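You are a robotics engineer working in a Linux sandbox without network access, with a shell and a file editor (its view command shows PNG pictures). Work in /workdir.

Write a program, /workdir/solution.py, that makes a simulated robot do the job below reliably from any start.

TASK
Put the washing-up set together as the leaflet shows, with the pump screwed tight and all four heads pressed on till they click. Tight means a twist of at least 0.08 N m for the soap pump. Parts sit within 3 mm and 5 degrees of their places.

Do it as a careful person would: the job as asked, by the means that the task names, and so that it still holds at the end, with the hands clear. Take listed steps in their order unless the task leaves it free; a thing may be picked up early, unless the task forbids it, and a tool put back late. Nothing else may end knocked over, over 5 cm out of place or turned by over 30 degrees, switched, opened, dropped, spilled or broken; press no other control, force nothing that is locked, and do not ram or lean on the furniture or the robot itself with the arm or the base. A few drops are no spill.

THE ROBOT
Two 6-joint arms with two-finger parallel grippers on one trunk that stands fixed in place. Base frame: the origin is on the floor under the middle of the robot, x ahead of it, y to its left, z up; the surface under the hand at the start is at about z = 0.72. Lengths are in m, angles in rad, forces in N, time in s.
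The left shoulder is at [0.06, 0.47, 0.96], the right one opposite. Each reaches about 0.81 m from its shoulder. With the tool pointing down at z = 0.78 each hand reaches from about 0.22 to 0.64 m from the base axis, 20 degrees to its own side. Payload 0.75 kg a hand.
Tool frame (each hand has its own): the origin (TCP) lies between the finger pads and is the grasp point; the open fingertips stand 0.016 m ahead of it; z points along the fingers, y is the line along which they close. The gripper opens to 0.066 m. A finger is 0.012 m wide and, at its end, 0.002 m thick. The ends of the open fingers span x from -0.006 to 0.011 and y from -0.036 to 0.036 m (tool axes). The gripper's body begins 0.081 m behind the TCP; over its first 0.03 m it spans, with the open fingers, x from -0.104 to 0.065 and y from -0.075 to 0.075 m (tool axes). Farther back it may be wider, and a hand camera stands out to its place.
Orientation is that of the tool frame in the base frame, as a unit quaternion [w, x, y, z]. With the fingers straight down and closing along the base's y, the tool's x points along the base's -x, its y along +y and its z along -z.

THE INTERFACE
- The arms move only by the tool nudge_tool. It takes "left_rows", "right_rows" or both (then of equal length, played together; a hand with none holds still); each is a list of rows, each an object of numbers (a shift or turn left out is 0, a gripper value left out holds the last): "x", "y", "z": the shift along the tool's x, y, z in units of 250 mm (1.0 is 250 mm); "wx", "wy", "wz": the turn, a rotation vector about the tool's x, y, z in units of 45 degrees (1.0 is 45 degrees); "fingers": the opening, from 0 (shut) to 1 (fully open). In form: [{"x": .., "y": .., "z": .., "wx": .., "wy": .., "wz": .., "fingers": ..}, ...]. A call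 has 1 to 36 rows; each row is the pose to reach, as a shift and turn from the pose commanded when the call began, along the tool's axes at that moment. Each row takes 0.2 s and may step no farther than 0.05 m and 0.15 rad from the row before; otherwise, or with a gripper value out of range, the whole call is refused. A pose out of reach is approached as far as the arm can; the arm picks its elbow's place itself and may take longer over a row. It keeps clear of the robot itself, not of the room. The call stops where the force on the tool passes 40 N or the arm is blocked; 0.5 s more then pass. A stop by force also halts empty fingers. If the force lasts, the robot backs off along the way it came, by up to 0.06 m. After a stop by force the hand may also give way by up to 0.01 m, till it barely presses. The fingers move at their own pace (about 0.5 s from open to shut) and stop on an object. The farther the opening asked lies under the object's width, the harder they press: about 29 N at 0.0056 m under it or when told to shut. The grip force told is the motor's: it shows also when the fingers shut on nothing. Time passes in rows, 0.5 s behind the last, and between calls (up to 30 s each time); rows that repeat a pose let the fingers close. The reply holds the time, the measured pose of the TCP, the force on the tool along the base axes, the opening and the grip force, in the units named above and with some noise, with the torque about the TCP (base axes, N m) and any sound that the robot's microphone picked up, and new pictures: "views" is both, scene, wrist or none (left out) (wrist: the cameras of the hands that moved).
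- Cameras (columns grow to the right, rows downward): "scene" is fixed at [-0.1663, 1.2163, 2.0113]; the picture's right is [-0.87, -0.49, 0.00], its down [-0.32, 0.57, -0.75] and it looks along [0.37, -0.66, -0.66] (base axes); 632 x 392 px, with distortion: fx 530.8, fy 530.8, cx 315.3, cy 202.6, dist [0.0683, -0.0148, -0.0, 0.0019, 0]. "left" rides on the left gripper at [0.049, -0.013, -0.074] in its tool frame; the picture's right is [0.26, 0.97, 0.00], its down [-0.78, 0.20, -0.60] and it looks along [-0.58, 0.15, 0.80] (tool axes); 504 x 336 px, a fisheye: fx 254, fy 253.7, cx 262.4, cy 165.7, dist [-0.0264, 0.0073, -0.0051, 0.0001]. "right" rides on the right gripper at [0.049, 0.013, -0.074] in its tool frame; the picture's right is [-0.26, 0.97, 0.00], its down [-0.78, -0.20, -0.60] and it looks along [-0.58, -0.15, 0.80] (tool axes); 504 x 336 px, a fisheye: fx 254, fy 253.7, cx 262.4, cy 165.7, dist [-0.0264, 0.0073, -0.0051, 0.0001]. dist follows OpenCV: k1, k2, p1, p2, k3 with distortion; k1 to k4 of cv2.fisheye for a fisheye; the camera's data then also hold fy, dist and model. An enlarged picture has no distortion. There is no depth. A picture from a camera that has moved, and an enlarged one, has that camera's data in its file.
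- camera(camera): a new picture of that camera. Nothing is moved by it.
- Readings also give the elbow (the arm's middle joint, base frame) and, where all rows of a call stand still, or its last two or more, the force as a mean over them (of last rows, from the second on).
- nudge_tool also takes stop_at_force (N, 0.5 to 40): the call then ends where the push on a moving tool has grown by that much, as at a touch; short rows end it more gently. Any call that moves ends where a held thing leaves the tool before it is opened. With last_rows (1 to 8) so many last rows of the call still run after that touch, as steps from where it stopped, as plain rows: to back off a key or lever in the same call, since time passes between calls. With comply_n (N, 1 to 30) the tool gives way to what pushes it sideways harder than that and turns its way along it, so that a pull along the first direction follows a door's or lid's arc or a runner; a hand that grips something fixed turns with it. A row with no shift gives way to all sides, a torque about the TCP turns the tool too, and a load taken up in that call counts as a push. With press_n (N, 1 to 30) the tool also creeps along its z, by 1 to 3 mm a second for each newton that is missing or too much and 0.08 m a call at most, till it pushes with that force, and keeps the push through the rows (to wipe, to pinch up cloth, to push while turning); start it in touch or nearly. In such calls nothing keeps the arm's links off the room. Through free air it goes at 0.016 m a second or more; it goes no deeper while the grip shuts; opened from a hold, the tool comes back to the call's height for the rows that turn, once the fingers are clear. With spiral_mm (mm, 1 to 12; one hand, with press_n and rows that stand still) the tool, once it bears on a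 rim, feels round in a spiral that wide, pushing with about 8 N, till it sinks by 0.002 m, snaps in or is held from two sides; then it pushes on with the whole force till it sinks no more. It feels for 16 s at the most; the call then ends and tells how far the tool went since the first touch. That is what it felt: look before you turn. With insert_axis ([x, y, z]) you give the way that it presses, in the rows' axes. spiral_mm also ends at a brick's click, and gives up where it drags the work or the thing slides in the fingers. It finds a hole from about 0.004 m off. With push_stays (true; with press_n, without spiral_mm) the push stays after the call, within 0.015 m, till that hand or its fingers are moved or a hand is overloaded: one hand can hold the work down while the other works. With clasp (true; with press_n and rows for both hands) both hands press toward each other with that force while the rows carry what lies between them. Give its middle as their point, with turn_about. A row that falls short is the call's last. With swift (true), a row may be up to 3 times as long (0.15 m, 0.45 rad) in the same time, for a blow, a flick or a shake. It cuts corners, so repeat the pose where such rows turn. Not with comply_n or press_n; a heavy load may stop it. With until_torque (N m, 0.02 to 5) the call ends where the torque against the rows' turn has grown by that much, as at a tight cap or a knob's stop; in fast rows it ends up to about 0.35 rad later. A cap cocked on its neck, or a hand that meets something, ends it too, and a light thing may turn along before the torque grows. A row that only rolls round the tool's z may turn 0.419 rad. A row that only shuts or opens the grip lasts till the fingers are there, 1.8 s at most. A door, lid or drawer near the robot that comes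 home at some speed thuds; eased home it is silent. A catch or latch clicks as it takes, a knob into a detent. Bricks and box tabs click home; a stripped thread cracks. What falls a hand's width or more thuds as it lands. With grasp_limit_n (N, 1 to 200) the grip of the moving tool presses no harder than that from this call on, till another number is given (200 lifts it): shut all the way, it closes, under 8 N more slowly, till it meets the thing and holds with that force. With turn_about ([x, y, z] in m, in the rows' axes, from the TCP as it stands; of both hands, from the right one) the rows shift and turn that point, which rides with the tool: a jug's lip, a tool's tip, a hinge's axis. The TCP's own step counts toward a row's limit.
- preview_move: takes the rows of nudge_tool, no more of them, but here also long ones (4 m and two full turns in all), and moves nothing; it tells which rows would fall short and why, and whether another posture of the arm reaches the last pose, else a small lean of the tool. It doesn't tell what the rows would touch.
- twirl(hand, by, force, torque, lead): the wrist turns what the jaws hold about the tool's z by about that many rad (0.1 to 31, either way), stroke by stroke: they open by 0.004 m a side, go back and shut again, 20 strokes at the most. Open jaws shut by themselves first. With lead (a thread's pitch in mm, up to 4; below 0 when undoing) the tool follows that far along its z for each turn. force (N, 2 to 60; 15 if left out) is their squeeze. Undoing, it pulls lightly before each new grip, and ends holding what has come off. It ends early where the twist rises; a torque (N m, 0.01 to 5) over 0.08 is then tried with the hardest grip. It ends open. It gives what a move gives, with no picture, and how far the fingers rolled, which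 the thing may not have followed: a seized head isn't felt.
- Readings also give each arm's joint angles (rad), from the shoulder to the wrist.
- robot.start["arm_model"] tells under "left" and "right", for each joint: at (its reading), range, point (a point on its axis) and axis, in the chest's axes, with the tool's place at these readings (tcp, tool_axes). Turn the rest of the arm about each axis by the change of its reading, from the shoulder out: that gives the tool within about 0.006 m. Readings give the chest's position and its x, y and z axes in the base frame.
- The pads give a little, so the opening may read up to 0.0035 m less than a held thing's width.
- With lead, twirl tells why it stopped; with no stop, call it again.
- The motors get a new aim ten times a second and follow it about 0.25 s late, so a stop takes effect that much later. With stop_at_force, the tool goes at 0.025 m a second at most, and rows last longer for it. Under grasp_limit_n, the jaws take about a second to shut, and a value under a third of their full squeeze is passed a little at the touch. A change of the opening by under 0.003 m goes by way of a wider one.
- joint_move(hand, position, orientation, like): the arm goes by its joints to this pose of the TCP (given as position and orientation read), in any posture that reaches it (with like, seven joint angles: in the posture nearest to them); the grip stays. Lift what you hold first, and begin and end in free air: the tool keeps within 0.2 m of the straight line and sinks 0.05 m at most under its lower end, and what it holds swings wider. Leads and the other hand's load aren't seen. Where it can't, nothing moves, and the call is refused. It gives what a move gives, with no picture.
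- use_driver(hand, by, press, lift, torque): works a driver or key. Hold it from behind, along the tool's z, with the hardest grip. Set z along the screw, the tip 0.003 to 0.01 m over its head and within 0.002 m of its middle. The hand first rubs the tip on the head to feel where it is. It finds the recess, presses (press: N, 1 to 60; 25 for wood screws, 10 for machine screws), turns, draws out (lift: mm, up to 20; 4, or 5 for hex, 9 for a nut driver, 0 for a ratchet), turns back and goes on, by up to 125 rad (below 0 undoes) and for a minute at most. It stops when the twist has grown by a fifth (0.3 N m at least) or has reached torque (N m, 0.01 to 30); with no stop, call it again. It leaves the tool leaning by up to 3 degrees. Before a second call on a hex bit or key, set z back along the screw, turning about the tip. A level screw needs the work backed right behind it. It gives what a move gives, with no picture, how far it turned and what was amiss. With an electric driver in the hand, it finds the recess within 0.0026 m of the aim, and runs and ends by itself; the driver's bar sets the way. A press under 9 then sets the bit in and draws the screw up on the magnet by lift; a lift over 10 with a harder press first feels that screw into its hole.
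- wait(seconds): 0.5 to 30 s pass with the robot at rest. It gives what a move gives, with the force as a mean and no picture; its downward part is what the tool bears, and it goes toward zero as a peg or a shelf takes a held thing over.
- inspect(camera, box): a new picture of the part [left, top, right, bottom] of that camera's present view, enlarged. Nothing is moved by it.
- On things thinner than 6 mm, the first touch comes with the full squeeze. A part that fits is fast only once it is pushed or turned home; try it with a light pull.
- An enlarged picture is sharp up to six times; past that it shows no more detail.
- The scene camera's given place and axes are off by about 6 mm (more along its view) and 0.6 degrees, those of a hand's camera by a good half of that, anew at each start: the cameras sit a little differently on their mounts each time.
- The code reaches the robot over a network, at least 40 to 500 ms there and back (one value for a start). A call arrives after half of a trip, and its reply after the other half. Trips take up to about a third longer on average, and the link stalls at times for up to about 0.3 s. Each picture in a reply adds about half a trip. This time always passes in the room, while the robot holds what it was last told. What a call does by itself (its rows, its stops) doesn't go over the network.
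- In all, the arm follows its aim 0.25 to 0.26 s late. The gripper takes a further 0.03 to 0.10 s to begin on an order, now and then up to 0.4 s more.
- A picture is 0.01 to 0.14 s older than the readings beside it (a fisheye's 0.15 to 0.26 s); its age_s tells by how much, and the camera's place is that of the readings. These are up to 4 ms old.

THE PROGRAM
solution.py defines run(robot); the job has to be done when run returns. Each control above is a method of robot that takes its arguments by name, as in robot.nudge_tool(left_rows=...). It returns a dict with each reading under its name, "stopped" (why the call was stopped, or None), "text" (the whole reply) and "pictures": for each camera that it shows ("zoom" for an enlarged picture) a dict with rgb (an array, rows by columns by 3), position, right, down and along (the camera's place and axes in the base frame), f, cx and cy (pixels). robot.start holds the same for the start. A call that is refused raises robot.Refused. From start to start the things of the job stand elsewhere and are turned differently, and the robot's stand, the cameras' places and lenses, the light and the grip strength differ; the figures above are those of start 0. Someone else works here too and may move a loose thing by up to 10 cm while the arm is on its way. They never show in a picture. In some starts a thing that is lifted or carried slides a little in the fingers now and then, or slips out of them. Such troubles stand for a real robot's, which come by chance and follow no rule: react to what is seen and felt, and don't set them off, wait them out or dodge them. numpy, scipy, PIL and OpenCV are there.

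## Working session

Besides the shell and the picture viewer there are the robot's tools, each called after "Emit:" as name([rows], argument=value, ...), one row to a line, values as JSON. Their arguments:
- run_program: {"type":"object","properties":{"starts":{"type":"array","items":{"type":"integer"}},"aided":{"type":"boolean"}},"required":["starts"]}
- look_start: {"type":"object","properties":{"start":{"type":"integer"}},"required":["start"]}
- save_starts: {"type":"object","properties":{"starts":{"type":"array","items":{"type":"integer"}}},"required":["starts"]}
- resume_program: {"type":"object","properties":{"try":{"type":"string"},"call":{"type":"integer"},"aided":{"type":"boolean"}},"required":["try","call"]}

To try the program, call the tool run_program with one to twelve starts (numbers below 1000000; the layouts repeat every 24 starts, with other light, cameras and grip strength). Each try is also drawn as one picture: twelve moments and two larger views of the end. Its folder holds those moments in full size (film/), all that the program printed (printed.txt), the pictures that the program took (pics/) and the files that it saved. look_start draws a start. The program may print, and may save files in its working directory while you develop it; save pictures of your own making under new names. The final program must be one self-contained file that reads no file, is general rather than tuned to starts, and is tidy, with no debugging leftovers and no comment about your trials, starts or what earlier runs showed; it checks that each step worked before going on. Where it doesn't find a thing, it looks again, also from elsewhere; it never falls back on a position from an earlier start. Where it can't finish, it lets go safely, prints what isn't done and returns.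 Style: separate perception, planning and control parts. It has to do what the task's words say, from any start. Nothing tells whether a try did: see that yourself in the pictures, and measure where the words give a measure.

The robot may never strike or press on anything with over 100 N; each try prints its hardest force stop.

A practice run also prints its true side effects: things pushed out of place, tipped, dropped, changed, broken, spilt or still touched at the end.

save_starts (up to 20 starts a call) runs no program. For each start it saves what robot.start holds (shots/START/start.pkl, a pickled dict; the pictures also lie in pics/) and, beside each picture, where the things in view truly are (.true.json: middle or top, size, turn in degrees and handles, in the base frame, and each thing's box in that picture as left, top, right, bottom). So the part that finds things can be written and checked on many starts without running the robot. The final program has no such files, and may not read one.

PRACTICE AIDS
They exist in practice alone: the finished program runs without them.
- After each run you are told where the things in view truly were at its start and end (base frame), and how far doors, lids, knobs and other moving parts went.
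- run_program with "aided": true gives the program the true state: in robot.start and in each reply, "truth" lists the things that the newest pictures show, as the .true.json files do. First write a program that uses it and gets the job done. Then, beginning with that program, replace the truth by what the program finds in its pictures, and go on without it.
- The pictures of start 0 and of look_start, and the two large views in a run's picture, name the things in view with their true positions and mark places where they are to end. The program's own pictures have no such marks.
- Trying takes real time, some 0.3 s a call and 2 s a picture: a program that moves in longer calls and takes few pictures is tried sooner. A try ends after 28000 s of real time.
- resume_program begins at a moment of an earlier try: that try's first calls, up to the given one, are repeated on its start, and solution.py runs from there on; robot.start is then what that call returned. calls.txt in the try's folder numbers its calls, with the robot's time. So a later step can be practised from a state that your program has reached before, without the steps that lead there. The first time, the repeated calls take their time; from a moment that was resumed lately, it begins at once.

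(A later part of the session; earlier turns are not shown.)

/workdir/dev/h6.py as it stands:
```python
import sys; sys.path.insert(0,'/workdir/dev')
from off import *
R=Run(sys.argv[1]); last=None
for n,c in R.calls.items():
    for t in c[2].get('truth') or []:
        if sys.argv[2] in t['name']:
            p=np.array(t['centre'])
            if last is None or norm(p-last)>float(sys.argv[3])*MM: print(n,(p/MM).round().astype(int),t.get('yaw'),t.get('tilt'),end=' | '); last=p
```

Emit:
run_program(starts=[34,35,36,39,40,48,50,51,52,53], aided=true)

```text
start 34: the program ran to its end; ended at 2139 s after 1245 calls; force stops 0; side effects: none; picture: runs/036_start34/film.png
truly, at the start (base frame, m): stone sink stand middle [0.531, -0.003, 0.748], turned -3.0 degrees; white sponge holder middle [0.56, 0.465, 0.757], turned -88.0 degrees; green divider middle [0.443, 0.225, 0.768], turned -90.0 degrees; green divider middle [0.502, 0.225, 0.768], turned -90.0 degrees; green soap dispenser middle [0.49, 0.09, 0.759], turned -93.0 degrees; pink sponge block middle [0.366, 0.257, 0.734], turned -114.0 degrees; blue scouring block middle [0.295, 0.169, 0.762], turned -101.0 degrees; teal tipped brush handle middle [0.645, -0.385, 0.784], turned -90.0 degrees; orange tipped brush handle middle [0.645, -0.225, 0.784], turned -90.0 degrees; purple tipped brush handle middle [0.645, -0.305, 0.784], turned -90.0 degrees; soap pump middle [0.637, 0.447, 0.735], turned -156.0 degrees; pump head middle [0.579, 0.23, 0.739], turned 63.0 degrees; teal bottle brush head middle [0.38, -0.232, 0.755], turned 30.0 degrees; orange pot brush head middle [0.621, -0.48, 0.745], turned -140.0 degrees; purple sponge head middle [0.524, -0.472, 0.753], turned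 -114.0 degrees; walnut drying board middle [0.55, -0.305, 0.737], turned -90.0 degrees
truly, at the end (base frame, m): stone sink stand middle [0.342, 0.001, 0.748], turned 25.0 degrees; white sponge holder middle [0.354, -0.023, 0.763], turned 26.0 degrees; green divider middle [0.344, -0.028, 0.775], turned -64.0 degrees; green divider middle [0.378, -0.011, 0.775], turned -65.0 degrees; green soap dispenser middle [0.317, -0.039, 0.786], turned 26.0 degrees; pink sponge block middle [0.362, -0.019, 0.778], turned 26.0 degrees; blue scouring block middle [0.397, -0.002, 0.778], turned 26.0 degrees; orange tipped brush handle middle [0.322, 0.042, 0.795], turned -42.0 degrees; purple tipped brush handle middle [0.382, 0.07, 0.795], turned -60.0 degrees; soap pump middle [0.317, -0.039, 0.807], turned -42.0 degrees; pump head middle [0.322, -0.049, 0.864], turned 26.0 degrees; teal bottle brush head middle [0.308, 0.009, 0.775], turned 74.0 degrees; orange pot brush head middle [0.322, 0.042, 0.865], turned -144.0 degrees; purple sponge head middle [0.382, 0.07, 0.873], turned -25.0 degrees; beech drying board middle [0.55, 0.295, 0.749], turned -90.0 degrees; walnut drying board middle [0.55, -0.305, 0.737], turned -90.0 degrees
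FAILED teal head the teal head cannot be gripped where it lies
The washing-up set is put together.
calls 1245 real 2740 in calls 1901 cpu 414 MB 313

start 35: the program ran to its end; ended at 2008 s after 1259 calls; force stops 0; side effects: st handle1 on the floor; picture: runs/036_start35/film.png
truly, at the start (base frame, m): stone sink stand middle [0.542, -0.017, 0.748], turned 77.0 degrees; white sponge holder middle [0.715, 0.32, 0.757], turned 116.0 degrees; green divider middle [0.442, 0.225, 0.768], turned -90.0 degrees; green divider middle [0.502, 0.225, 0.768], turned -90.0 degrees; green soap dispenser middle [0.324, 0.325, 0.744], turned 12.0 degrees; pink sponge block middle [0.34, 0.018, 0.762], turned 86.0 degrees; blue scouring block middle [0.412, 0.088, 0.762], turned 86.0 degrees; teal tipped brush handle middle [0.645, -0.385, 0.784], turned -90.0 degrees; orange tipped brush handle middle [0.645, -0.225, 0.784], turned -90.0 degrees; purple tipped brush handle middle [0.645, -0.305, 0.784], turned -90.0 degrees; soap pump middle [0.566, 0.138, 0.734], turned -41.0 degrees; pump head middle [0.577, 0.456, 0.73], turned 15.0 degrees; teal bottle brush head middle [0.626, -0.456, 0.755], turned -179.0 degrees; orange pot brush head middle [0.506, -0.345, 0.754], turned 170.0 degrees; purple sponge head middle [0.433, -0.37, 0.762], turned 104.0 degrees; walnut drying board middle [0.55, -0.305, 0.737], turned -90.0 degrees
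truly, at the end (base frame, m): stone sink stand middle [0.329, 0.033, 0.748], turned 82.0 degrees; white sponge holder middle [0.357, 0.029, 0.763], turned 82.0 degrees; green divider middle [0.354, 0.018, 0.775], turned -8.0 degrees; green divider middle [0.361, 0.056, 0.775], turned -8.0 degrees; green soap dispenser middle [0.462, 0.495, 0.744], turned -149.0 degrees; pink sponge block middle [0.357, 0.038, 0.778], turned 82.0 degrees; blue scouring block middle [0.363, 0.077, 0.778], turned 82.0 degrees; teal tipped brush handle middle [0.275, -0.025, 0.795], turned -22.0 degrees; orange tipped brush handle middle [0.092, 0.461, 0.009], turned -119.0 degrees; purple tipped brush handle middle [0.294, 0.104, 0.795], turned -38.0 degrees; soap pump middle [0.678, 0.13, 0.735], turned -180.0 degrees; pump head middle [0.577, 0.456, 0.73], turned 15.0 degrees; teal bottle brush head middle [0.275, -0.025, 0.875], turned -112.0 degrees; orange pot brush head middle [0.506, -0.345, 0.754], turned 170.0 degrees; purple sponge head middle [0.294, 0.104, 0.873], turned 92.0 degrees; beech drying board middle [0.55, 0.295, 0.749], turned -90.0 degrees
FAILED dispenser the dispenser is not where it was
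FAILED orange handle the orange handle was not found
The washing-up set is put together.
calls 1259 real 2511 in calls 1655 cpu 417 MB 294

start 36: the program ran to its end; ended at 2162 s after 1345 calls; force stops 0; side effects: none; picture: runs/036_start36/film.png
truly, at the start (base frame, m): stone sink stand middle [0.453, -0.134, 0.748], turned -81.0 degrees; white sponge holder middle [0.635, 0.225, 0.76], turned -94.0 degrees; green divider middle [0.493, 0.125, 0.768], turned -90.0 degrees; green divider middle [0.552, 0.125, 0.768], turned -90.0 degrees; green soap dispenser middle [0.542, 0.398, 0.744], turned 159.0 degrees; pink sponge block middle [0.327, 0.189, 0.762], turned 87.0 degrees; blue scouring block middle [0.481, 0.244, 0.771], turned 102.0 degrees; teal tipped brush handle middle [0.695, -0.485, 0.784], turned -90.0 degrees; orange tipped brush handle middle [0.695, -0.325, 0.784], turned -90.0 degrees; purple tipped brush handle middle [0.695, -0.405, 0.784], turned -90.0 degrees; soap pump middle [0.415, 0.13, 0.735], turned -113.0 degrees; pump head middle [0.442, 0.068, 0.73], turned 5.0 degrees; teal bottle brush head middle [0.461, -0.318, 0.764], turned -52.0 degrees; orange pot brush head middle [0.598, -0.317, 0.754], turned 91.0 degrees; purple sponge head middle [0.755, -0.526, 0.753], turned -102.0 degrees; beech drying board middle [0.6, 0.195, 0.749], turned -90.0 degrees
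truly, at the end (base frame, m): stone sink stand middle [0.323, -0.013, 0.748], turned -59.0 degrees; white sponge holder middle [0.3, -0.027, 0.763], turned -59.0 degrees; green divider middle [0.295, -0.018, 0.775], turned -149.0 degrees; green divider middle [0.315, -0.051, 0.775], turned -149.0 degrees; green soap dispenser middle [0.28, 0.006, 0.786], turned 121.0 degrees; pink sponge block middle [0.305, -0.034, 0.778], turned 121.0 degrees; blue scouring block middle [0.325, -0.067, 0.778], turned 122.0 degrees; teal tipped brush handle middle [0.328, 0.066, 0.795], turned -49.0 degrees; orange tipped brush handle middle [0.362, 0.01, 0.795], turned -12.0 degrees; purple tipped brush handle middle [0.395, -0.046, 0.795], turned -35.0 degrees; soap pump middle [0.28, 0.006, 0.807], turned -67.0 degrees; pump head middle [0.271, 0.001, 0.864], turned -59.0 degrees; teal bottle brush head middle [0.328, 0.067, 0.875], turned -135.0 degrees; orange pot brush head middle [0.362, 0.011, 0.866], turned -94.0 degrees; purple sponge head middle [0.395, -0.046, 0.873], turned -26.0 degrees; walnut drying board middle [0.6, -0.405, 0.737], turned -90.0 degrees
The washing-up set is put together.
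calls 1345 real 2453 in calls 1809 cpu 305 MB 275

start 39: the program ran to its end; ended at 2286 s after 1439 calls; force stops 0; side effects: none; picture: runs/036_start39/film.png
truly, at the start (base frame, m): stone sink stand middle [0.532, 0.007, 0.748], turned -94.0 degrees; white sponge holder middle [0.749, 0.304, 0.756], turned 31.0 degrees; green divider middle [0.443, 0.225, 0.768], turned -90.0 degrees; green divider middle [0.502, 0.225, 0.768], turned -90.0 degrees; green soap dispenser middle [0.601, 0.418, 0.779], turned -109.0 degrees; pink sponge block middle [0.296, 0.213, 0.762], turned 84.0 degrees; blue scouring block middle [0.448, 0.362, 0.771], turned 12.0 degrees; teal tipped brush handle middle [0.645, -0.385, 0.784], turned -90.0 degrees; orange tipped brush handle middle [0.645, -0.225, 0.784], turned -90.0 degrees; purple tipped brush handle middle [0.645, -0.305, 0.784], turned -90.0 degrees; soap pump middle [0.541, 0.466, 0.736], turned -158.0 degrees; pump head middle [0.409, 0.047, 0.73], turned -3.0 degrees; teal bottle brush head middle [0.347, -0.072, 0.755], turned -73.0 degrees; orange pot brush head middle [0.57, -0.339, 0.754], turned 90.0 degrees; purple sponge head middle [0.427, -0.334, 0.762], turned -158.0 degrees; beech drying board middle [0.55, 0.295, 0.749], turned -90.0 degrees
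truly, at the end (base frame, m): stone sink stand middle [0.311, 0.004, 0.748], turned -89.0 degrees; white sponge holder middle [0.283, 0.004, 0.763], turned -89.0 degrees; green divider middle [0.283, 0.015, 0.775], turned 1.0 degrees; green divider middle [0.283, -0.024, 0.775], turned 1.0 degrees; green soap dispenser middle [0.283, 0.043, 0.786], turned 1.0 degrees; pink sponge block middle [0.285, -0.004, 0.778], turned -89.0 degrees; blue scouring block middle [0.284, -0.044, 0.778], turned -92.0 degrees; teal tipped brush handle middle [0.355, 0.069, 0.795], turned -63.0 degrees; orange tipped brush handle middle [0.356, 0.004, 0.795], turned -130.0 degrees; purple tipped brush handle middle [0.358, -0.061, 0.795], turned -23.0 degrees; soap pump middle [0.283, 0.043, 0.807], turned -130.0 degrees; pump head middle [0.273, 0.043, 0.864], turned -87.0 degrees; teal bottle brush head middle [0.355, 0.07, 0.875], turned -135.0 degrees; orange pot brush head middle [0.356, 0.004, 0.866], turned 136.0 degrees; purple sponge head middle [0.358, -0.06, 0.873], turned -101.0 degrees; walnut drying board middle [0.55, -0.305, 0.737], turned -90.0 degrees
The washing-up set is put together.
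calls 1439 real 2682 in calls 2043 cpu 301 MB 285

start 40: the program ran to its end; ended at 2290 s after 1267 calls; force stops 0; side effects: none; picture: runs/036_start40/film.png
truly, at the start (base frame, m): stone sink stand middle [0.527, -0.004, 0.748], turned -136.0 degrees; white sponge holder middle [0.656, 0.417, 0.76], turned -111.0 degrees; green divider middle [0.443, 0.225, 0.768], turned -90.0 degrees; green divider middle [0.502, 0.225, 0.768], turned -90.0 degrees; green soap dispenser middle [0.481, 0.479, 0.77], turned 137.0 degrees; pink sponge block middle [0.663, 0.298, 0.771], turned 165.0 degrees; blue scouring block middle [0.334, 0.208, 0.762], turned -106.0 degrees; teal tipped brush handle middle [0.645, -0.385, 0.784], turned -90.0 degrees; orange tipped brush handle middle [0.645, -0.225, 0.784], turned -90.0 degrees; purple tipped brush handle middle [0.645, -0.305, 0.784], turned -90.0 degrees; soap pump middle [0.37, 0.314, 0.735], turned 23.0 degrees; pump head middle [0.562, 0.408, 0.739], turned 89.0 degrees; teal bottle brush head middle [0.429, -0.377, 0.764], turned 141.0 degrees; orange pot brush head middle [0.513, -0.229, 0.754], turned 128.0 degrees; purple sponge head middle [0.475, -0.466, 0.753], turned -147.0 degrees; walnut drying board middle [0.55, -0.305, 0.737], turned -90.0 degrees
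truly, at the end (base frame, m): stone sink stand middle [0.344, -0.012, 0.748], turned -146.0 degrees; white sponge holder middle [0.329, 0.01, 0.763], turned -147.0 degrees; green divider middle [0.338, 0.017, 0.775], turned -57.0 degrees; green divider middle [0.306, -0.004, 0.775], turned -57.0 degrees; green soap dispenser middle [0.362, 0.032, 0.786], turned -147.0 degrees; pink sponge block middle [0.709, 0.275, 0.741], turned 0.0 degrees; blue scouring block middle [0.29, -0.015, 0.778], turned -147.0 degrees; teal tipped brush handle middle [0.423, -0.014, 0.795], turned -48.0 degrees; orange tipped brush handle middle [0.369, -0.05, 0.795], turned -60.0 degrees; purple tipped brush handle middle [0.315, -0.086, 0.795], turned -71.0 degrees; soap pump middle [0.362, 0.032, 0.807], turned -20.0 degrees; pump head middle [0.406, 0.404, 0.73], turned 71.0 degrees; teal bottle brush head middle [0.423, -0.013, 0.875], turned 154.0 degrees; orange pot brush head middle [0.369, -0.05, 0.866], turned 157.0 degrees; purple sponge head middle [0.315, -0.086, 0.873], turned -112.0 degrees; beech drying board middle [0.55, 0.295, 0.749], turned -90.0 degrees
FAILED pump head an arm has no free way to where it should go
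FAILED pink block the pink block cannot be gripped where it lies
The washing-up set is put together.
calls 1267 real 2968 in calls 1926 cpu 539 MB 292

start 48: the program ran to its end; ended at 2535 s after 1361 calls; force stops 0; side effects: none; picture: runs/036_start48/film.png
truly, at the start (base frame, m): stone sink stand middle [0.373, 0.003, 0.748], turned 129.0 degrees; white sponge holder middle [0.66, 0.41, 0.76], turned 174.0 degrees; green divider middle [0.493, 0.225, 0.768], turned -90.0 degrees; green divider middle [0.552, 0.225, 0.768], turned -90.0 degrees; green soap dispenser middle [0.376, 0.419, 0.744], turned 6.0 degrees; pink sponge block middle [0.37, 0.311, 0.762], turned 104.0 degrees; blue scouring block middle [0.621, 0.326, 0.771], turned 25.0 degrees; teal tipped brush handle middle [0.695, -0.385, 0.784], turned -90.0 degrees; orange tipped brush handle middle [0.695, -0.225, 0.784], turned -90.0 degrees; purple tipped brush handle middle [0.695, -0.305, 0.784], turned -90.0 degrees; soap pump middle [0.562, 0.457, 0.736], turned 17.0 degrees; pump head middle [0.595, 0.152, 0.73], turned -121.0 degrees; teal bottle brush head middle [0.538, -0.256, 0.764], turned 35.0 degrees; orange pot brush head middle [0.556, -0.471, 0.745], turned 179.0 degrees; purple sponge head middle [0.395, -0.287, 0.739], turned 77.0 degrees; walnut drying board middle [0.6, -0.305, 0.737], turned -90.0 degrees
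truly, at the end (base frame, m): stone sink stand middle [0.344, 0.043, 0.748], turned 117.0 degrees; white sponge holder middle [0.368, 0.055, 0.763], turned 117.0 degrees; green divider middle [0.446, 0.073, 0.721], turned 33.0 degrees; green divider middle [0.373, 0.045, 0.775], turned 27.0 degrees; green soap dispenser middle [0.386, 0.02, 0.786], turned -63.0 degrees; pink sponge block middle [0.365, 0.063, 0.778], turned 116.0 degrees; blue scouring block middle [0.347, 0.099, 0.778], turned -63.0 degrees; teal tipped brush handle middle [0.333, -0.036, 0.795], turned -39.0 degrees; orange tipped brush handle middle [0.304, 0.022, 0.795], turned -61.0 degrees; purple tipped brush handle middle [0.274, 0.08, 0.795], turned -62.0 degrees; soap pump middle [0.386, 0.02, 0.807], turned -78.0 degrees; pump head middle [0.395, 0.025, 0.864], turned 117.0 degrees; teal bottle brush head middle [0.333, -0.036, 0.875], turned 61.0 degrees; orange pot brush head middle [0.304, 0.022, 0.866], turned -63.0 degrees; purple sponge head middle [0.275, 0.08, 0.873], turned 146.0 degrees; walnut drying board middle [0.6, -0.305, 0.737], turned -90.0 degrees
FAILED divider 2 the divider 2 cannot be gripped where it lies
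The washing-up set is put together.
calls 1361 real 2946 in calls 2038 cpu 464 MB 267

start 50: the program ran to its end; ended at 2095 s after 1266 calls; force stops 0; side effects: none; picture: runs/036_start50/film.png
truly, at the start (base frame, m): stone sink stand middle [0.539, -0.121, 0.748], turned 70.0 degrees; white sponge holder middle [0.565, 0.104, 0.76], turned 102.0 degrees; green divider middle [0.443, 0.125, 0.768], turned -90.0 degrees; green divider middle [0.502, 0.125, 0.768], turned -90.0 degrees; green soap dispenser middle [0.377, 0.22, 0.775], turned -141.0 degrees; pink sponge block middle [0.481, 0.25, 0.771], turned -147.0 degrees; blue scouring block middle [0.386, 0.357, 0.762], turned 125.0 degrees; teal tipped brush handle middle [0.645, -0.485, 0.784], turned -90.0 degrees; orange tipped brush handle middle [0.645, -0.325, 0.784], turned -90.0 degrees; purple tipped brush handle middle [0.645, -0.405, 0.784], turned -90.0 degrees; soap pump middle [0.701, 0.306, 0.735], turned 162.0 degrees; pump head middle [0.549, 0.346, 0.729], turned -162.0 degrees; teal bottle brush head middle [0.451, -0.326, 0.764], turned -17.0 degrees; orange pot brush head middle [0.639, -0.635, 0.745], turned -109.0 degrees; purple sponge head middle [0.421, -0.438, 0.762], turned -180.0 degrees; walnut drying board middle [0.55, -0.405, 0.737], turned -90.0 degrees
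truly, at the end (base frame, m): stone sink stand middle [0.329, -0.027, 0.748], turned 76.0 degrees; white sponge holder middle [0.355, -0.034, 0.763], turned 76.0 degrees; green divider middle [0.597, 0.039, 0.727], turned 125.0 degrees; green divider middle [0.353, -0.045, 0.775], turned -14.0 degrees; green soap dispenser middle [0.347, -0.071, 0.786], turned -15.0 degrees; pink sponge block middle [0.358, -0.028, 0.778], turned 76.0 degrees; blue scouring block middle [0.368, 0.012, 0.778], turned 76.0 degrees; teal tipped brush handle middle [0.27, -0.08, 0.795], turned -28.0 degrees; orange tipped brush handle middle [0.286, -0.017, 0.795], turned -40.0 degrees; purple tipped brush handle middle [0.301, 0.046, 0.795], turned -34.0 degrees; soap pump middle [0.347, -0.071, 0.807], turned -1.0 degrees; pump head middle [0.357, -0.074, 0.864], turned 74.0 degrees; teal bottle brush head middle [0.27, -0.08, 0.875], turned 16.0 degrees; orange pot brush head middle [0.286, -0.016, 0.865], turned 39.0 degrees; purple sponge head middle [0.301, 0.047, 0.873], turned -118.0 degrees; walnut drying board middle [0.55, -0.405, 0.737], turned -90.0 degrees
FAILED divider 2 the divider 2 cannot be gripped where it lies
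The washing-up set is put together.
calls 1266 real 2436 in calls 1725 cpu 349 MB 261

start 51: the program ran to its end; ended at 2296 s after 1478 calls; force stops 0; side effects: none; picture: runs/036_start51/film.png
truly, at the start (base frame, m): stone sink stand middle [0.547, -0.008, 0.748], turned -54.0 degrees; white sponge holder middle [0.714, 0.305, 0.758], turned -45.0 degrees; green divider middle [0.443, 0.225, 0.768], turned -90.0 degrees; green divider middle [0.502, 0.225, 0.768], turned -90.0 degrees; green soap dispenser middle [0.293, 0.174, 0.77], turned -110.0 degrees; pink sponge block middle [0.326, 0.266, 0.743], turned 84.0 degrees; blue scouring block middle [0.343, 0.419, 0.734], turned 15.0 degrees; teal tipped brush handle middle [0.645, -0.385, 0.784], turned -90.0 degrees; orange tipped brush handle middle [0.645, -0.225, 0.784], turned -90.0 degrees; purple tipped brush handle middle [0.645, -0.305, 0.784], turned -90.0 degrees; soap pump middle [0.414, 0.333, 0.743], turned 120.0 degrees; pump head middle [0.548, 0.462, 0.73], turned 70.0 degrees; teal bottle brush head middle [0.381, -0.135, 0.755], turned 5.0 degrees; orange pot brush head middle [0.466, -0.299, 0.754], turned 111.0 degrees; purple sponge head middle [0.395, -0.249, 0.753], turned 129.0 degrees; beech drying board middle [0.55, 0.295, 0.749], turned -90.0 degrees
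truly, at the end (base frame, m): stone sink stand middle [0.343, -0.004, 0.748], turned -43.0 degrees; white sponge holder middle [0.325, -0.024, 0.763], turned -43.0 degrees; green divider middle [0.345, -0.043, 0.775], turned 47.0 degrees; green divider middle [0.317, -0.016, 0.775], turned -133.0 degrees; green soap dispenser middle [0.296, 0.004, 0.786], turned -133.0 degrees; pink sponge block middle [0.331, -0.028, 0.778], turned 137.0 degrees; blue scouring block middle [0.359, -0.055, 0.778], turned -43.0 degrees; teal tipped brush handle middle [0.326, 0.073, 0.795], turned -44.0 degrees; orange tipped brush handle middle [0.374, 0.029, 0.795], turned -14.0 degrees; purple tipped brush handle middle [0.422, -0.015, 0.795], turned -59.0 degrees; soap pump middle [0.296, 0.004, 0.807], turned 121.0 degrees; pump head middle [0.289, -0.004, 0.864], turned -41.0 degrees; teal bottle brush head middle [0.326, 0.073, 0.875], turned -21.0 degrees; orange pot brush head middle [0.374, 0.029, 0.866], turned -127.0 degrees; purple sponge head middle [0.422, -0.015, 0.873], turned 28.0 degrees; walnut drying board middle [0.55, -0.305, 0.737], turned -90.0 degrees
The washing-up set is put together.
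calls 1478 real 2588 in calls 2022 cpu 266 MB 270

start 52: the program ran to its end; ended at 2045 s after 1356 calls; force stops 0; side effects: none; picture: runs/036_start52/film.png
truly, at the start (base frame, m): stone sink stand middle [0.548, -0.111, 0.748], turned 90.0 degrees; white sponge holder middle [0.684, 0.244, 0.76], turned -113.0 degrees; green divider middle [0.442, 0.125, 0.768], turned -90.0 degrees; green divider middle [0.502, 0.125, 0.768], turned -90.0 degrees; green soap dispenser middle [0.585, 0.085, 0.779], turned 68.0 degrees; pink sponge block middle [0.426, -0.067, 0.762], turned 79.0 degrees; blue scouring block middle [0.312, 0.294, 0.762], turned -41.0 degrees; teal tipped brush handle middle [0.645, -0.485, 0.784], turned -90.0 degrees; orange tipped brush handle middle [0.645, -0.325, 0.784], turned -90.0 degrees; purple tipped brush handle middle [0.645, -0.405, 0.784], turned -90.0 degrees; soap pump middle [0.482, 0.209, 0.744], turned -57.0 degrees; teal bottle brush head middle [0.772, -0.344, 0.738], turned 102.0 degrees; orange pot brush head middle [0.497, -0.344, 0.754], turned 139.0 degrees; purple sponge head middle [0.347, -0.056, 0.753], turned -20.0 degrees; beech drying board middle [0.55, 0.195, 0.749], turned -90.0 degrees; walnut drying board middle [0.55, -0.405, 0.737], turned -90.0 degrees
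truly, at the end (base frame, m): stone sink stand middle [0.289, 0.009, 0.748], turned 63.0 degrees; white sponge holder middle [0.314, -0.003, 0.763], turned 63.0 degrees; green divider middle [0.326, 0.022, 0.775], turned -27.0 degrees; green divider middle [0.309, -0.013, 0.775], turned -27.0 degrees; green soap dispenser middle [0.296, -0.036, 0.786], turned -28.0 degrees; pink sponge block middle [0.317, 0.005, 0.778], turned -117.0 degrees; blue scouring block middle [0.336, 0.038, 0.778], turned -117.0 degrees; teal tipped brush handle middle [0.219, -0.029, 0.795], turned -111.0 degrees; orange tipped brush handle middle [0.249, 0.029, 0.795], turned -52.0 degrees; purple tipped brush handle middle [0.278, 0.087, 0.795], turned -32.0 degrees; soap pump middle [0.296, -0.036, 0.807], turned 34.0 degrees; pump head middle [0.305, -0.041, 0.864], turned 62.0 degrees; teal bottle brush head middle [0.219, -0.029, 0.875], turned 178.0 degrees; orange pot brush head middle [0.249, 0.029, 0.865], turned -151.0 degrees; purple sponge head middle [0.278, 0.087, 0.873], turned -45.0 degrees; walnut drying board middle [0.55, -0.405, 0.737], turned -90.0 degrees
The washing-up set is put together.
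calls 1356 real 2390 in calls 1806 cpu 270 MB 275

start 53: the program ran to its end; ended at 3338 s after 1973 calls; force stops 0; side effects: none; picture: runs/036_start53/film.png
truly, at the start (base frame, m): stone sink stand middle [0.562, -0.031, 0.748], turned -66.0 degrees; white sponge holder middle [0.623, 0.421, 0.76], turned 97.0 degrees; green divider middle [0.443, 0.225, 0.768], turned -90.0 degrees; green divider middle [0.502, 0.225, 0.768], turned -90.0 degrees; green soap dispenser middle [0.358, 0.101, 0.77], turned -80.0 degrees; pink sponge block middle [0.364, 0.181, 0.762], turned -80.0 degrees; blue scouring block middle [0.364, 0.376, 0.734], turned -66.0 degrees; teal tipped brush handle middle [0.645, -0.385, 0.784], turned -90.0 degrees; orange tipped brush handle middle [0.645, -0.225, 0.784], turned -90.0 degrees; purple tipped brush handle middle [0.645, -0.305, 0.784], turned -90.0 degrees; soap pump middle [0.37, 0.03, 0.735], turned -32.0 degrees; pump head middle [0.544, 0.134, 0.73], turned 1.0 degrees; teal bottle brush head middle [0.348, -0.076, 0.755], turned -43.0 degrees; orange pot brush head middle [0.457, -0.252, 0.754], turned -153.0 degrees; purple sponge head middle [0.586, -0.362, 0.762], turned -4.0 degrees; walnut drying board middle [0.55, -0.305, 0.737], turned -90.0 degrees
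truly, at the end (base frame, m): stone sink stand middle [0.333, -0.003, 0.748], turned -63.0 degrees; white sponge holder middle [0.309, -0.015, 0.763], turned -63.0 degrees; green divider middle [0.304, -0.005, 0.775], turned -153.0 degrees; green divider middle [0.321, -0.039, 0.775], turned -153.0 degrees; green soap dispenser middle [0.291, 0.02, 0.786], turned -63.0 degrees; pink sponge block middle [0.313, -0.022, 0.778], turned -63.0 degrees; blue scouring block middle [0.33, -0.057, 0.778], turned 117.0 degrees; teal tipped brush handle middle [0.343, 0.075, 0.795], turned -33.0 degrees; orange tipped brush handle middle [0.373, 0.018, 0.795], turned -40.0 degrees; purple tipped brush handle middle [0.403, -0.04, 0.795], turned -49.0 degrees; soap pump middle [0.291, 0.02, 0.807], turned -123.0 degrees; pump head middle [0.473, 0.347, 0.739], turned 60.0 degrees; teal bottle brush head middle [0.343, 0.075, 0.875], turned -107.0 degrees; orange pot brush head middle [0.373, 0.018, 0.866], turned 59.0 degrees; purple sponge head middle [0.404, -0.04, 0.873], turned 78.0 degrees; walnut drying board middle [0.55, -0.305, 0.737], turned -90.0 degrees
FAILED pump head there is no good grip for the pump head
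The washing-up set is put together.
calls 1973 real 3708 in calls 2623 cpu 604 MB 288
```

```bash
cd /workdir; cat n.sh; for s in 34 35 36 39 40 48 50 51 52 53; do echo "== $s"; grep -h "INJECT\|FAILED\|SKIPPED\|Trouble\|TROUBLE" runs/036_start$s/notes.txt 2>/dev/null | cut -c1-130; done | head -230
```

```text
#!/bin/bash
# n.sh RUN lo hi [grep -v pattern]
awk -v lo=$2 -v hi=$3 '{n=substr($1,2)+0; if ($1 ~ /^\[/ && n>=lo && n<=hi) print}' /workdir/runs/$1/notes.txt | grep -v "${4:-^$}" | sed 's/ sd \[.*//; s/  */ /g; s/\[ /[/g; s/ \]/]/g' | cut -c1-${5:-170}
== 34
[112] TROUBLE a move ended early: stopped in row 10 (left hand): the held thing left the tool; the commanded pose is now the measu
[917] INJECT drop teal head 11 13 [297.  -5. 974.]
[919] INJECT fell [([0.308, 0.009, 0.775], 0)]
[919] TROUBLE injected drop
[939] TROUBLE the teal head cannot be gripped where it lies
[999] TROUBLE the teal head was not found
[1055] TROUBLE the teal head cannot be gripped where it lies
[1064] TROUBLE the teal head cannot be gripped where it lies
[1073] TROUBLE the teal head cannot be gripped where it lies
[1094] TROUBLE the teal head cannot be gripped where it lies
[1094] FAILED teal head the teal head cannot be gripped where it lies
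[1113] INJECT drop orange head 2 19 [ 640. -487.  866.]
[1115] INJECT fell [([0.671, -0.472, 0.74], 83)]
[1115] TROUBLE injected drop
== 35
[187] TROUBLE the holder slid in the fingers
[253] INJECT drop divider 1 7 15 [421. 124. 891.]
[255] INJECT fell [([0.456, 0.139, 0.727], 84), ([0.502, 0.225, 0.768], 4)]
[255] TROUBLE injected drop
[281] INJECT put back divider 1
[300] TROUBLE the divider 1 slid in the fingers
[388] INJECT drop divider 2 6 17 [486. 177. 890.]
[390] INJECT fell [([0.354, 0.018, 0.775], 0), ([0.543, 0.092, 0.721], 90)]
[390] TROUBLE injected drop
[418] INJECT put back divider 2
[434] TROUBLE the divider 2 slid in the fingers
[551] TROUBLE the dispenser is not where it was
[564] TROUBLE the dispenser is not where it was
[577] TROUBLE the dispenser is not where it was
[590] TROUBLE the dispenser is not where it was
[603] TROUBLE the dispenser is not where it was
[616] TROUBLE the dispenser is not where it was
[629] TROUBLE the dispenser is not where it was
[630] FAILED dispenser the dispenser is not where it was
[641] SKIPPED pump
[641] SKIPPED pump head
[808] INJECT drop orange handle 14 16 [286.  45. 933.]
[810] INJECT fell [([0.115, 0.061, 0.635], 146)]
[810] TROUBLE injected drop
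[859] TROUBLE the orange handle was not found
[907] TROUBLE the orange handle was not found
[955] TROUBLE the orange handle was not found
[1008] TROUBLE the orange handle was not found
[1060] TROUBLE the orange handle was not found
[1107] TROUBLE the orange handle was not found
[1107] FAILED orange handle the orange handle was not found
[1199] SKIPPED orange head
== 36
[144] INJECT drop holder 9 13 [402. 323. 889.]
[146] INJECT fell [([0.395, 0.319, 0.751], 0)]
[146] TROUBLE injected drop
[319] INJECT put back dispenser
[336] TROUBLE the dispenser slid in the fingers
[370] TROUBLE the dispenser slid in the fingers
[458] INJECT drop pump 12 20 [378. 105. 991.]
[460] INJECT fell [([0.38, 0.16, 0.736], 90)]
[460] TROUBLE injected drop
[791] INJECT drop blue block 4 13 [466. 226. 927.]
[793] INJECT fell [([0.546, 0.233, 0.752], 90)]
[793] TROUBLE injected drop
[986] TROUBLE the fingers met something on their way to the orange handle
[1006] INJECT put back orange handle
[1025] TROUBLE the orange handle slid in the fingers
[1135] INJECT drop teal head 9 18 [ 463. -134.  951.]
[1137] INJECT fell [([0.44, -0.206, 0.738], 90)]
[1137] TROUBLE injected drop
[1216] INJECT drop orange head 12 13 [388.  -8. 905.]
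[1218] INJECT fell [([0.478, 0.037, 0.745], 180)]
[1218] TROUBLE injected drop
== 39
[106] TROUBLE the pump head is not where it was
[350] INJECT drop dispenser 14 16 [324.  51. 911.]
[352] INJECT fell [([0.533, 0.038, 0.744], 90)]
[352] TROUBLE injected drop
[397] TROUBLE the dispenser is not where it was
[445] TROUBLE the dispenser is not seen in the hand
[468] TROUBLE the dispenser could not be fitted as it was held
[897] INJECT drop pink block 9 11 [284. -12. 962.]
[899] INJECT fell [([0.434, -0.035, 0.734], 90)]
[899] TROUBLE injected drop
[1016] INJECT drop teal handle 11 19 [542. -89. 920.]
[1018] INJECT fell [([0.602, -0.046, 0.729], 90)]
[1018] TROUBLE injected drop
[1110] INJECT drop orange handle 2 14 [ 657. -225.  900.]
[1112] INJECT fell [([0.634, -0.088, 0.729], 90)]
[1112] TROUBLE injected drop
[1217] INJECT drop purple handle 9 13 [ 457. -119.  909.]
[1219] INJECT fell [([0.514, -0.075, 0.729], 90)]
[1219] TROUBLE injected drop
== 40
[126] INJECT drop holder 21 26 [319. -12. 947.]
[128] INJECT fell [([0.321, 0.005, 0.767], 4)]
[128] TROUBLE injected drop
[253] INJECT drop divider 2 11 12 [307.  -9. 883.]
[255] INJECT fell [([0.339, 0.018, 0.775], 0), ([0.301, 0.002, 0.813], 48)]
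[255] TROUBLE injected drop
[332] INJECT put back dispenser
[349] TROUBLE the dispenser slid in the fingers
[451] INJECT drop pump 2 14 [369. 316. 841.]
[453] INJECT fell [([0.37, 0.318, 0.736], 90)]
[453] TROUBLE injected drop
[703] INJECT put back pump head
[721] TROUBLE the pump head slid in the fingers
[745] INJECT drop pump head 4 21 [563. 352. 863.]
[747] INJECT fell [([0.618, 0.349, 0.738], 29)]
[747] TROUBLE injected drop
[780] TROUBLE a move ended early: out of reach
[788] TROUBLE an arm has no free way to where it should go
[796] TROUBLE an arm has no free way to where it should go
[804] TROUBLE an arm has no free way to where it should go
[812] TROUBLE an arm has no free way to where it should go
[813] FAILED pump head an arm has no free way to where it should go
[814] TROUBLE an arm has no free way to where it should go
[881] INJECT drop pink block 2 17 [646. 293. 878.]
[883] INJECT fell [([0.709, 0.275, 0.741], 98)]
[883] TROUBLE injected drop
[903] TROUBLE the pink block cannot be gripped where it lies
[913] TROUBLE the pink block cannot be gripped where it lies
[923] TROUBLE the pink block cannot be gripped where it lies
[933] TROUBLE the pink block cannot be gripped where it lies
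[943] TROUBLE the pink block cannot be gripped where it lies
[953] TROUBLE the pink block cannot be gripped where it lies
[953] FAILED pink block the pink block cannot be gripped where it lies
[1015] INJECT put back orange handle
[1032] TROUBLE the orange handle slid in the fingers
== 48
[229] INJECT drop divider 2 15 19 [395.  98. 885.]
[231] INJECT fell [([0.446, 0.073, 0.721], 90), ([0.372, 0.045, 0.775], 0)]
[231] TROUBLE injected drop
[250] TROUBLE the divider 2 cannot be gripped where it lies
[259] TROUBLE the divider 2 cannot be gripped where it lies
[268] TROUBLE the divider 2 cannot be gripped where it lies
[277] TROUBLE the divider 2 cannot be gripped where it lies
[286] TROUBLE the divider 2 cannot be gripped where it lies
[295] TROUBLE the divider 2 cannot be gripped where it lies
[295] FAILED divider 2 the divider 2 cannot be gripped where it lies
[309] INJECT put back dispenser
[326] TROUBLE the dispenser slid in the fingers
[350] INJECT drop dispenser 2 14 [394. 419. 847.]
[352] INJECT fell [([0.389, 0.419, 0.744], 90)]
[352] TROUBLE injected drop
[662] INJECT drop pump head 8 30 [579. 134. 884.]
[664] INJECT fell [([0.679, 0.154, 0.73], 0)]
[664] TROUBLE injected drop
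[683] TROUBLE the pump head cannot be gripped where it lies
[692] TROUBLE the pump head cannot be gripped where it lies
[701] TROUBLE the pump head cannot be gripped where it lies
[794] INJECT drop blue block 9 15 [509. 174. 909.]
[796] INJECT fell [([0.554, 0.124, 0.739], 95)]
[796] TROUBLE injected drop
[894] INJECT put back pink block
[910] TROUBLE the pink block slid in the fingers
[932] INJECT drop pink block 6 10 [396. 211. 905.]
[934] INJECT fell [([0.393, 0.211, 0.762], 0)]
[934] TROUBLE injected drop
[1140] INJECT put back purple handle
[1159] TROUBLE the purple handle slid in the fingers
== 50
[113] INJECT drop holder 2 16 [610. 140. 867.]
[115] INJECT fell [([0.552, 0.127, 0.759], 90)]
[115] TROUBLE injected drop
[269] INJECT drop divider 2 8 17 [448.  70. 926.]
[271] INJECT fell [([0.597, 0.04, 0.727], 95), ([0.354, -0.046, 0.775], 0)]
[271] TROUBLE injected drop
[291] TROUBLE the divider 2 cannot be gripped where it lies
[301] TROUBLE the divider 2 cannot be gripped where it lies
[311] TROUBLE the divider 2 cannot be gripped where it lies
[321] TROUBLE the divider 2 cannot be gripped where it lies
[331] TROUBLE the divider 2 cannot be gripped where it lies
[341] TROUBLE the divider 2 cannot be gripped where it lies
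[341] FAILED divider 2 the divider 2 cannot be gripped where it lies
[410] INJECT drop pump 20 21 [326. 159. 805.]
[412] INJECT fell [([0.325, 0.159, 0.736], 90)]
[412] TROUBLE injected drop
[779] INJECT drop pink block 19 22 [391.  13. 891.]
[781] INJECT fell [([0.451, 0.054, 0.749], 98)]
[781] TROUBLE injected drop
[936] INJECT put back orange handle
[954] TROUBLE the orange handle slid in the fingers
[1174] INJECT drop purple head 11 21 [ 441. -155.  963.]
[1176] INJECT fell [([0.505, -0.166, 0.739], 91)]
[1176] TROUBLE injected drop
== 51
[89] INJECT drop teal head 2 3 [ 444. -176.  796.]
[91] INJECT fell [([0.455, -0.1, 0.738], 90)]
[91] TROUBLE injected drop
[168] INJECT put back holder
[186] TROUBLE the holder slid in the fingers
[211] INJECT drop holder 4 22 [706. 329. 946.]
[213] INJECT fell [([0.795, 0.322, 0.751], 0)]
[213] TROUBLE injected drop
[370] INJECT drop divider 2 17 23 [381.   3. 897.]
[372] INJECT fell [([0.38, 0.14, 0.721], 90), ([0.316, -0.016, 0.775], 0)]
[372] TROUBLE injected drop
[537] INJECT put back pump
[554] TROUBLE the pump slid in the fingers
[906] INJECT put back blue block
[922] TROUBLE the blue block slid in the fingers
[947] INJECT drop blue block 3 12 [374. 431. 867.]
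[949] INJECT fell [([0.374, 0.426, 0.739], 94)]
[949] TROUBLE injected drop
[1179] INJECT put back orange handle
[1197] TROUBLE the orange handle slid in the fingers
[1396] INJECT put back purple head
[1413] TROUBLE the purple head slid in the fingers
== 52
[86] INJECT drop pink block 10 16 [ 422. -217.  899.]
[88] INJECT fell [([0.428, -0.125, 0.734], 90)]
[88] TROUBLE injected drop
[148] INJECT drop purple head 8 11 [ 373. -270.  885.]
[150] INJECT fell [([0.369, -0.27, 0.753], 0)]
[150] TROUBLE injected drop
[266] TROUBLE the stand is not where it was
[824] INJECT drop blue block 2 13 [317. 294. 866.]
[826] INJECT fell [([0.315, 0.294, 0.762], 0)]
[826] TROUBLE injected drop
[1021] INJECT drop teal handle 13 25 [ 468. -133.  977.]
[1023] INJECT fell [([0.471, -0.129, 0.776], 0)]
[1023] TROUBLE injected drop
== 53
[147] INJECT drop pump head 2 21 [583. 168. 848.]
[149] INJECT fell [([0.649, 0.127, 0.73], 180)]
[149] TROUBLE injected drop
[163] TROUBLE the pump head cannot be gripped where it lies
[365] INJECT drop divider 2 9 12 [408.   6. 930.]
[367] INJECT fell [([0.305, -0.006, 0.775], 0), ([0.368, 0.131, 0.733], 108)]
[367] TROUBLE injected drop
[809] TROUBLE there is no good grip for the pump head
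[925] TROUBLE there is no good grip for the pump head
```

```bash
cd /workdir && python dev/h6.py 036_start35 'green soap dispenser' 5 | head -20; ./n.sh 036_start35 535 580 "line" 200
```

```text
0 [324 325 744] 12.0 90 | 543 [325 323 766] 168.0 90 | 544 [323 325 783] -22.0 90 | 548 [ 387    7 1000] 130.0 130 | 554 [ 399  412 1092] -170.0 100 | 561 [ 373   -7 1006] 128.0 131 | 567 [ 395  410 1083] -174.0 101 | 574 [381  -8 999] 128.0 132 | 580 [ 396  410 1084] -174.0 102 | 587 [380  -4 998] 128.0 131 | 593 [ 397  408 1084] -174.0 102 | 600 [ 386   -4 1001] 128.0 131 | 606 [ 397  408 1082] -173.0 102 | 613 [381  -3 994] 128.0 131 | 619 [ 397  409 1088] -173.0 102 | 626 [381   2 996] 128.0 131 | 632 [461 490 764] 87.0 90 | 634 [462 493 753] 72.0 89 | 636 [460 496 747] 51.0 89 | [535] see l dispenser q 0.77 sur 5.39 d [-0.39 -1.06 0.11 0.29 -0.5 0.48]
[537] lower to 36.0 h 35.98 lat [-0.18 0. -0.]
[540] lower to 0.0 h 1.0 lat [-0.14 -0.3 0.]
[541] see l dispenser q 0.87 sur 0.19 d [-0.11 0.03 0.33 0.19 0.02 -0.08]
[542] grip left 0.0 -> 47.7 22.2
[545] see l dispenser q 0.88 sur 0.53 d [0.09 -0.22 0.59 -0.03 0.03 0.19]
[546] see l dispenser q 0.89 sur 0.05 d [-0.04 -0.02 0.07 -0.03 -0.04 -0.01]
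[547] see l dispenser q 0.89 sur 0.03 d [-0.02 -0.02 0.06 -0.03 0. 0.]
[547] HANDOVER 1.8 r p[0 0 73] a0 t49
[549] see l dispenser q 0.84 sur 1.01 d [-0.31 0.22 0.32 0.16 0.09 0.27]
[551] see r dispenser q 0.43 sur 1.53 d [0.94 0.31 0.22 0.13 -0.14 0.07]
[551] TROUBLE the dispenser is not where it was
[554] view r head 43 pitch 35 d 0.3 room 348 [0.72 0.62 1.24 0.51 1.4 -0.57]
[556] view r head -62 pitch 35 d 0.3 room 238 [1.42 0.88 0.72 -0.4 1.73 0.39]
[558] FIND stand 2 0.63 [326 32 720] tilt 0 yaw 81 true-err [-3. -1. 1.] tilt 0 yaw 82.0
[558] see r stand q 0.78 sur 0.07 d [0.29 -0.12 -0.09 0.02 -0.01 -0.05]
[559] see l dispenser q 0.89 sur 0.84 d [-0.08 0.02 0.03 -0.02 -0.14 -0.05]
[559] HANDOVER 1.8 r p[0 0 73] a0 t49
[562] see l dispenser q 0.86 sur 0.23 d [-0.09 0.21 0.05 0.1 -0.05 0.09]
[564] see r dispenser q 0.44 sur 2.18 d [1.27 -0.3 0.06 0.04 -0.05 -0.]
[564] TROUBLE the dispenser is not where it was
[567] view r head 43 pitch 35 d 0.3 room 347 [0.72 0.62 1.24 0.51 1.4 -0.57]
[569] view r head -62 pitch 35 d 0.3 room 235 [1.42 0.88 0.74 -0.4 1.72 0.39]
[571] FIND stand 2 0.61 [326 32 720] tilt 0 yaw 81 true-err [-3. -1. 1.] tilt 0 yaw 82.0
[571] see r stand q 0.8 sur 0.41 d [-0.37 -0.22 0.29 0.02 -0.04 -0.03]
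[572] see l dispenser q 0.88 sur 6.52 d [-0.44 0.73 -7.57 -0.47 -1.54 -0.27]
[572] HANDOVER 1.8 r p[0 0 73] a0 t48
[575] see l dispenser q 0.83 sur 0.92 d [-0.08 0.04 0.2 0.42 0.13 0.35]
[577] see r dispenser q 0.41 sur 4.66 d [1.81 -0.02 -0.24 -0.07 0.09 -0.26]
[577] TROUBLE the dispenser is not where it was
[580] view r head 43 pitch 35 d 0.3 room 346 [0.72 0.62 1.24 0.51 1.4 -0.57]
```

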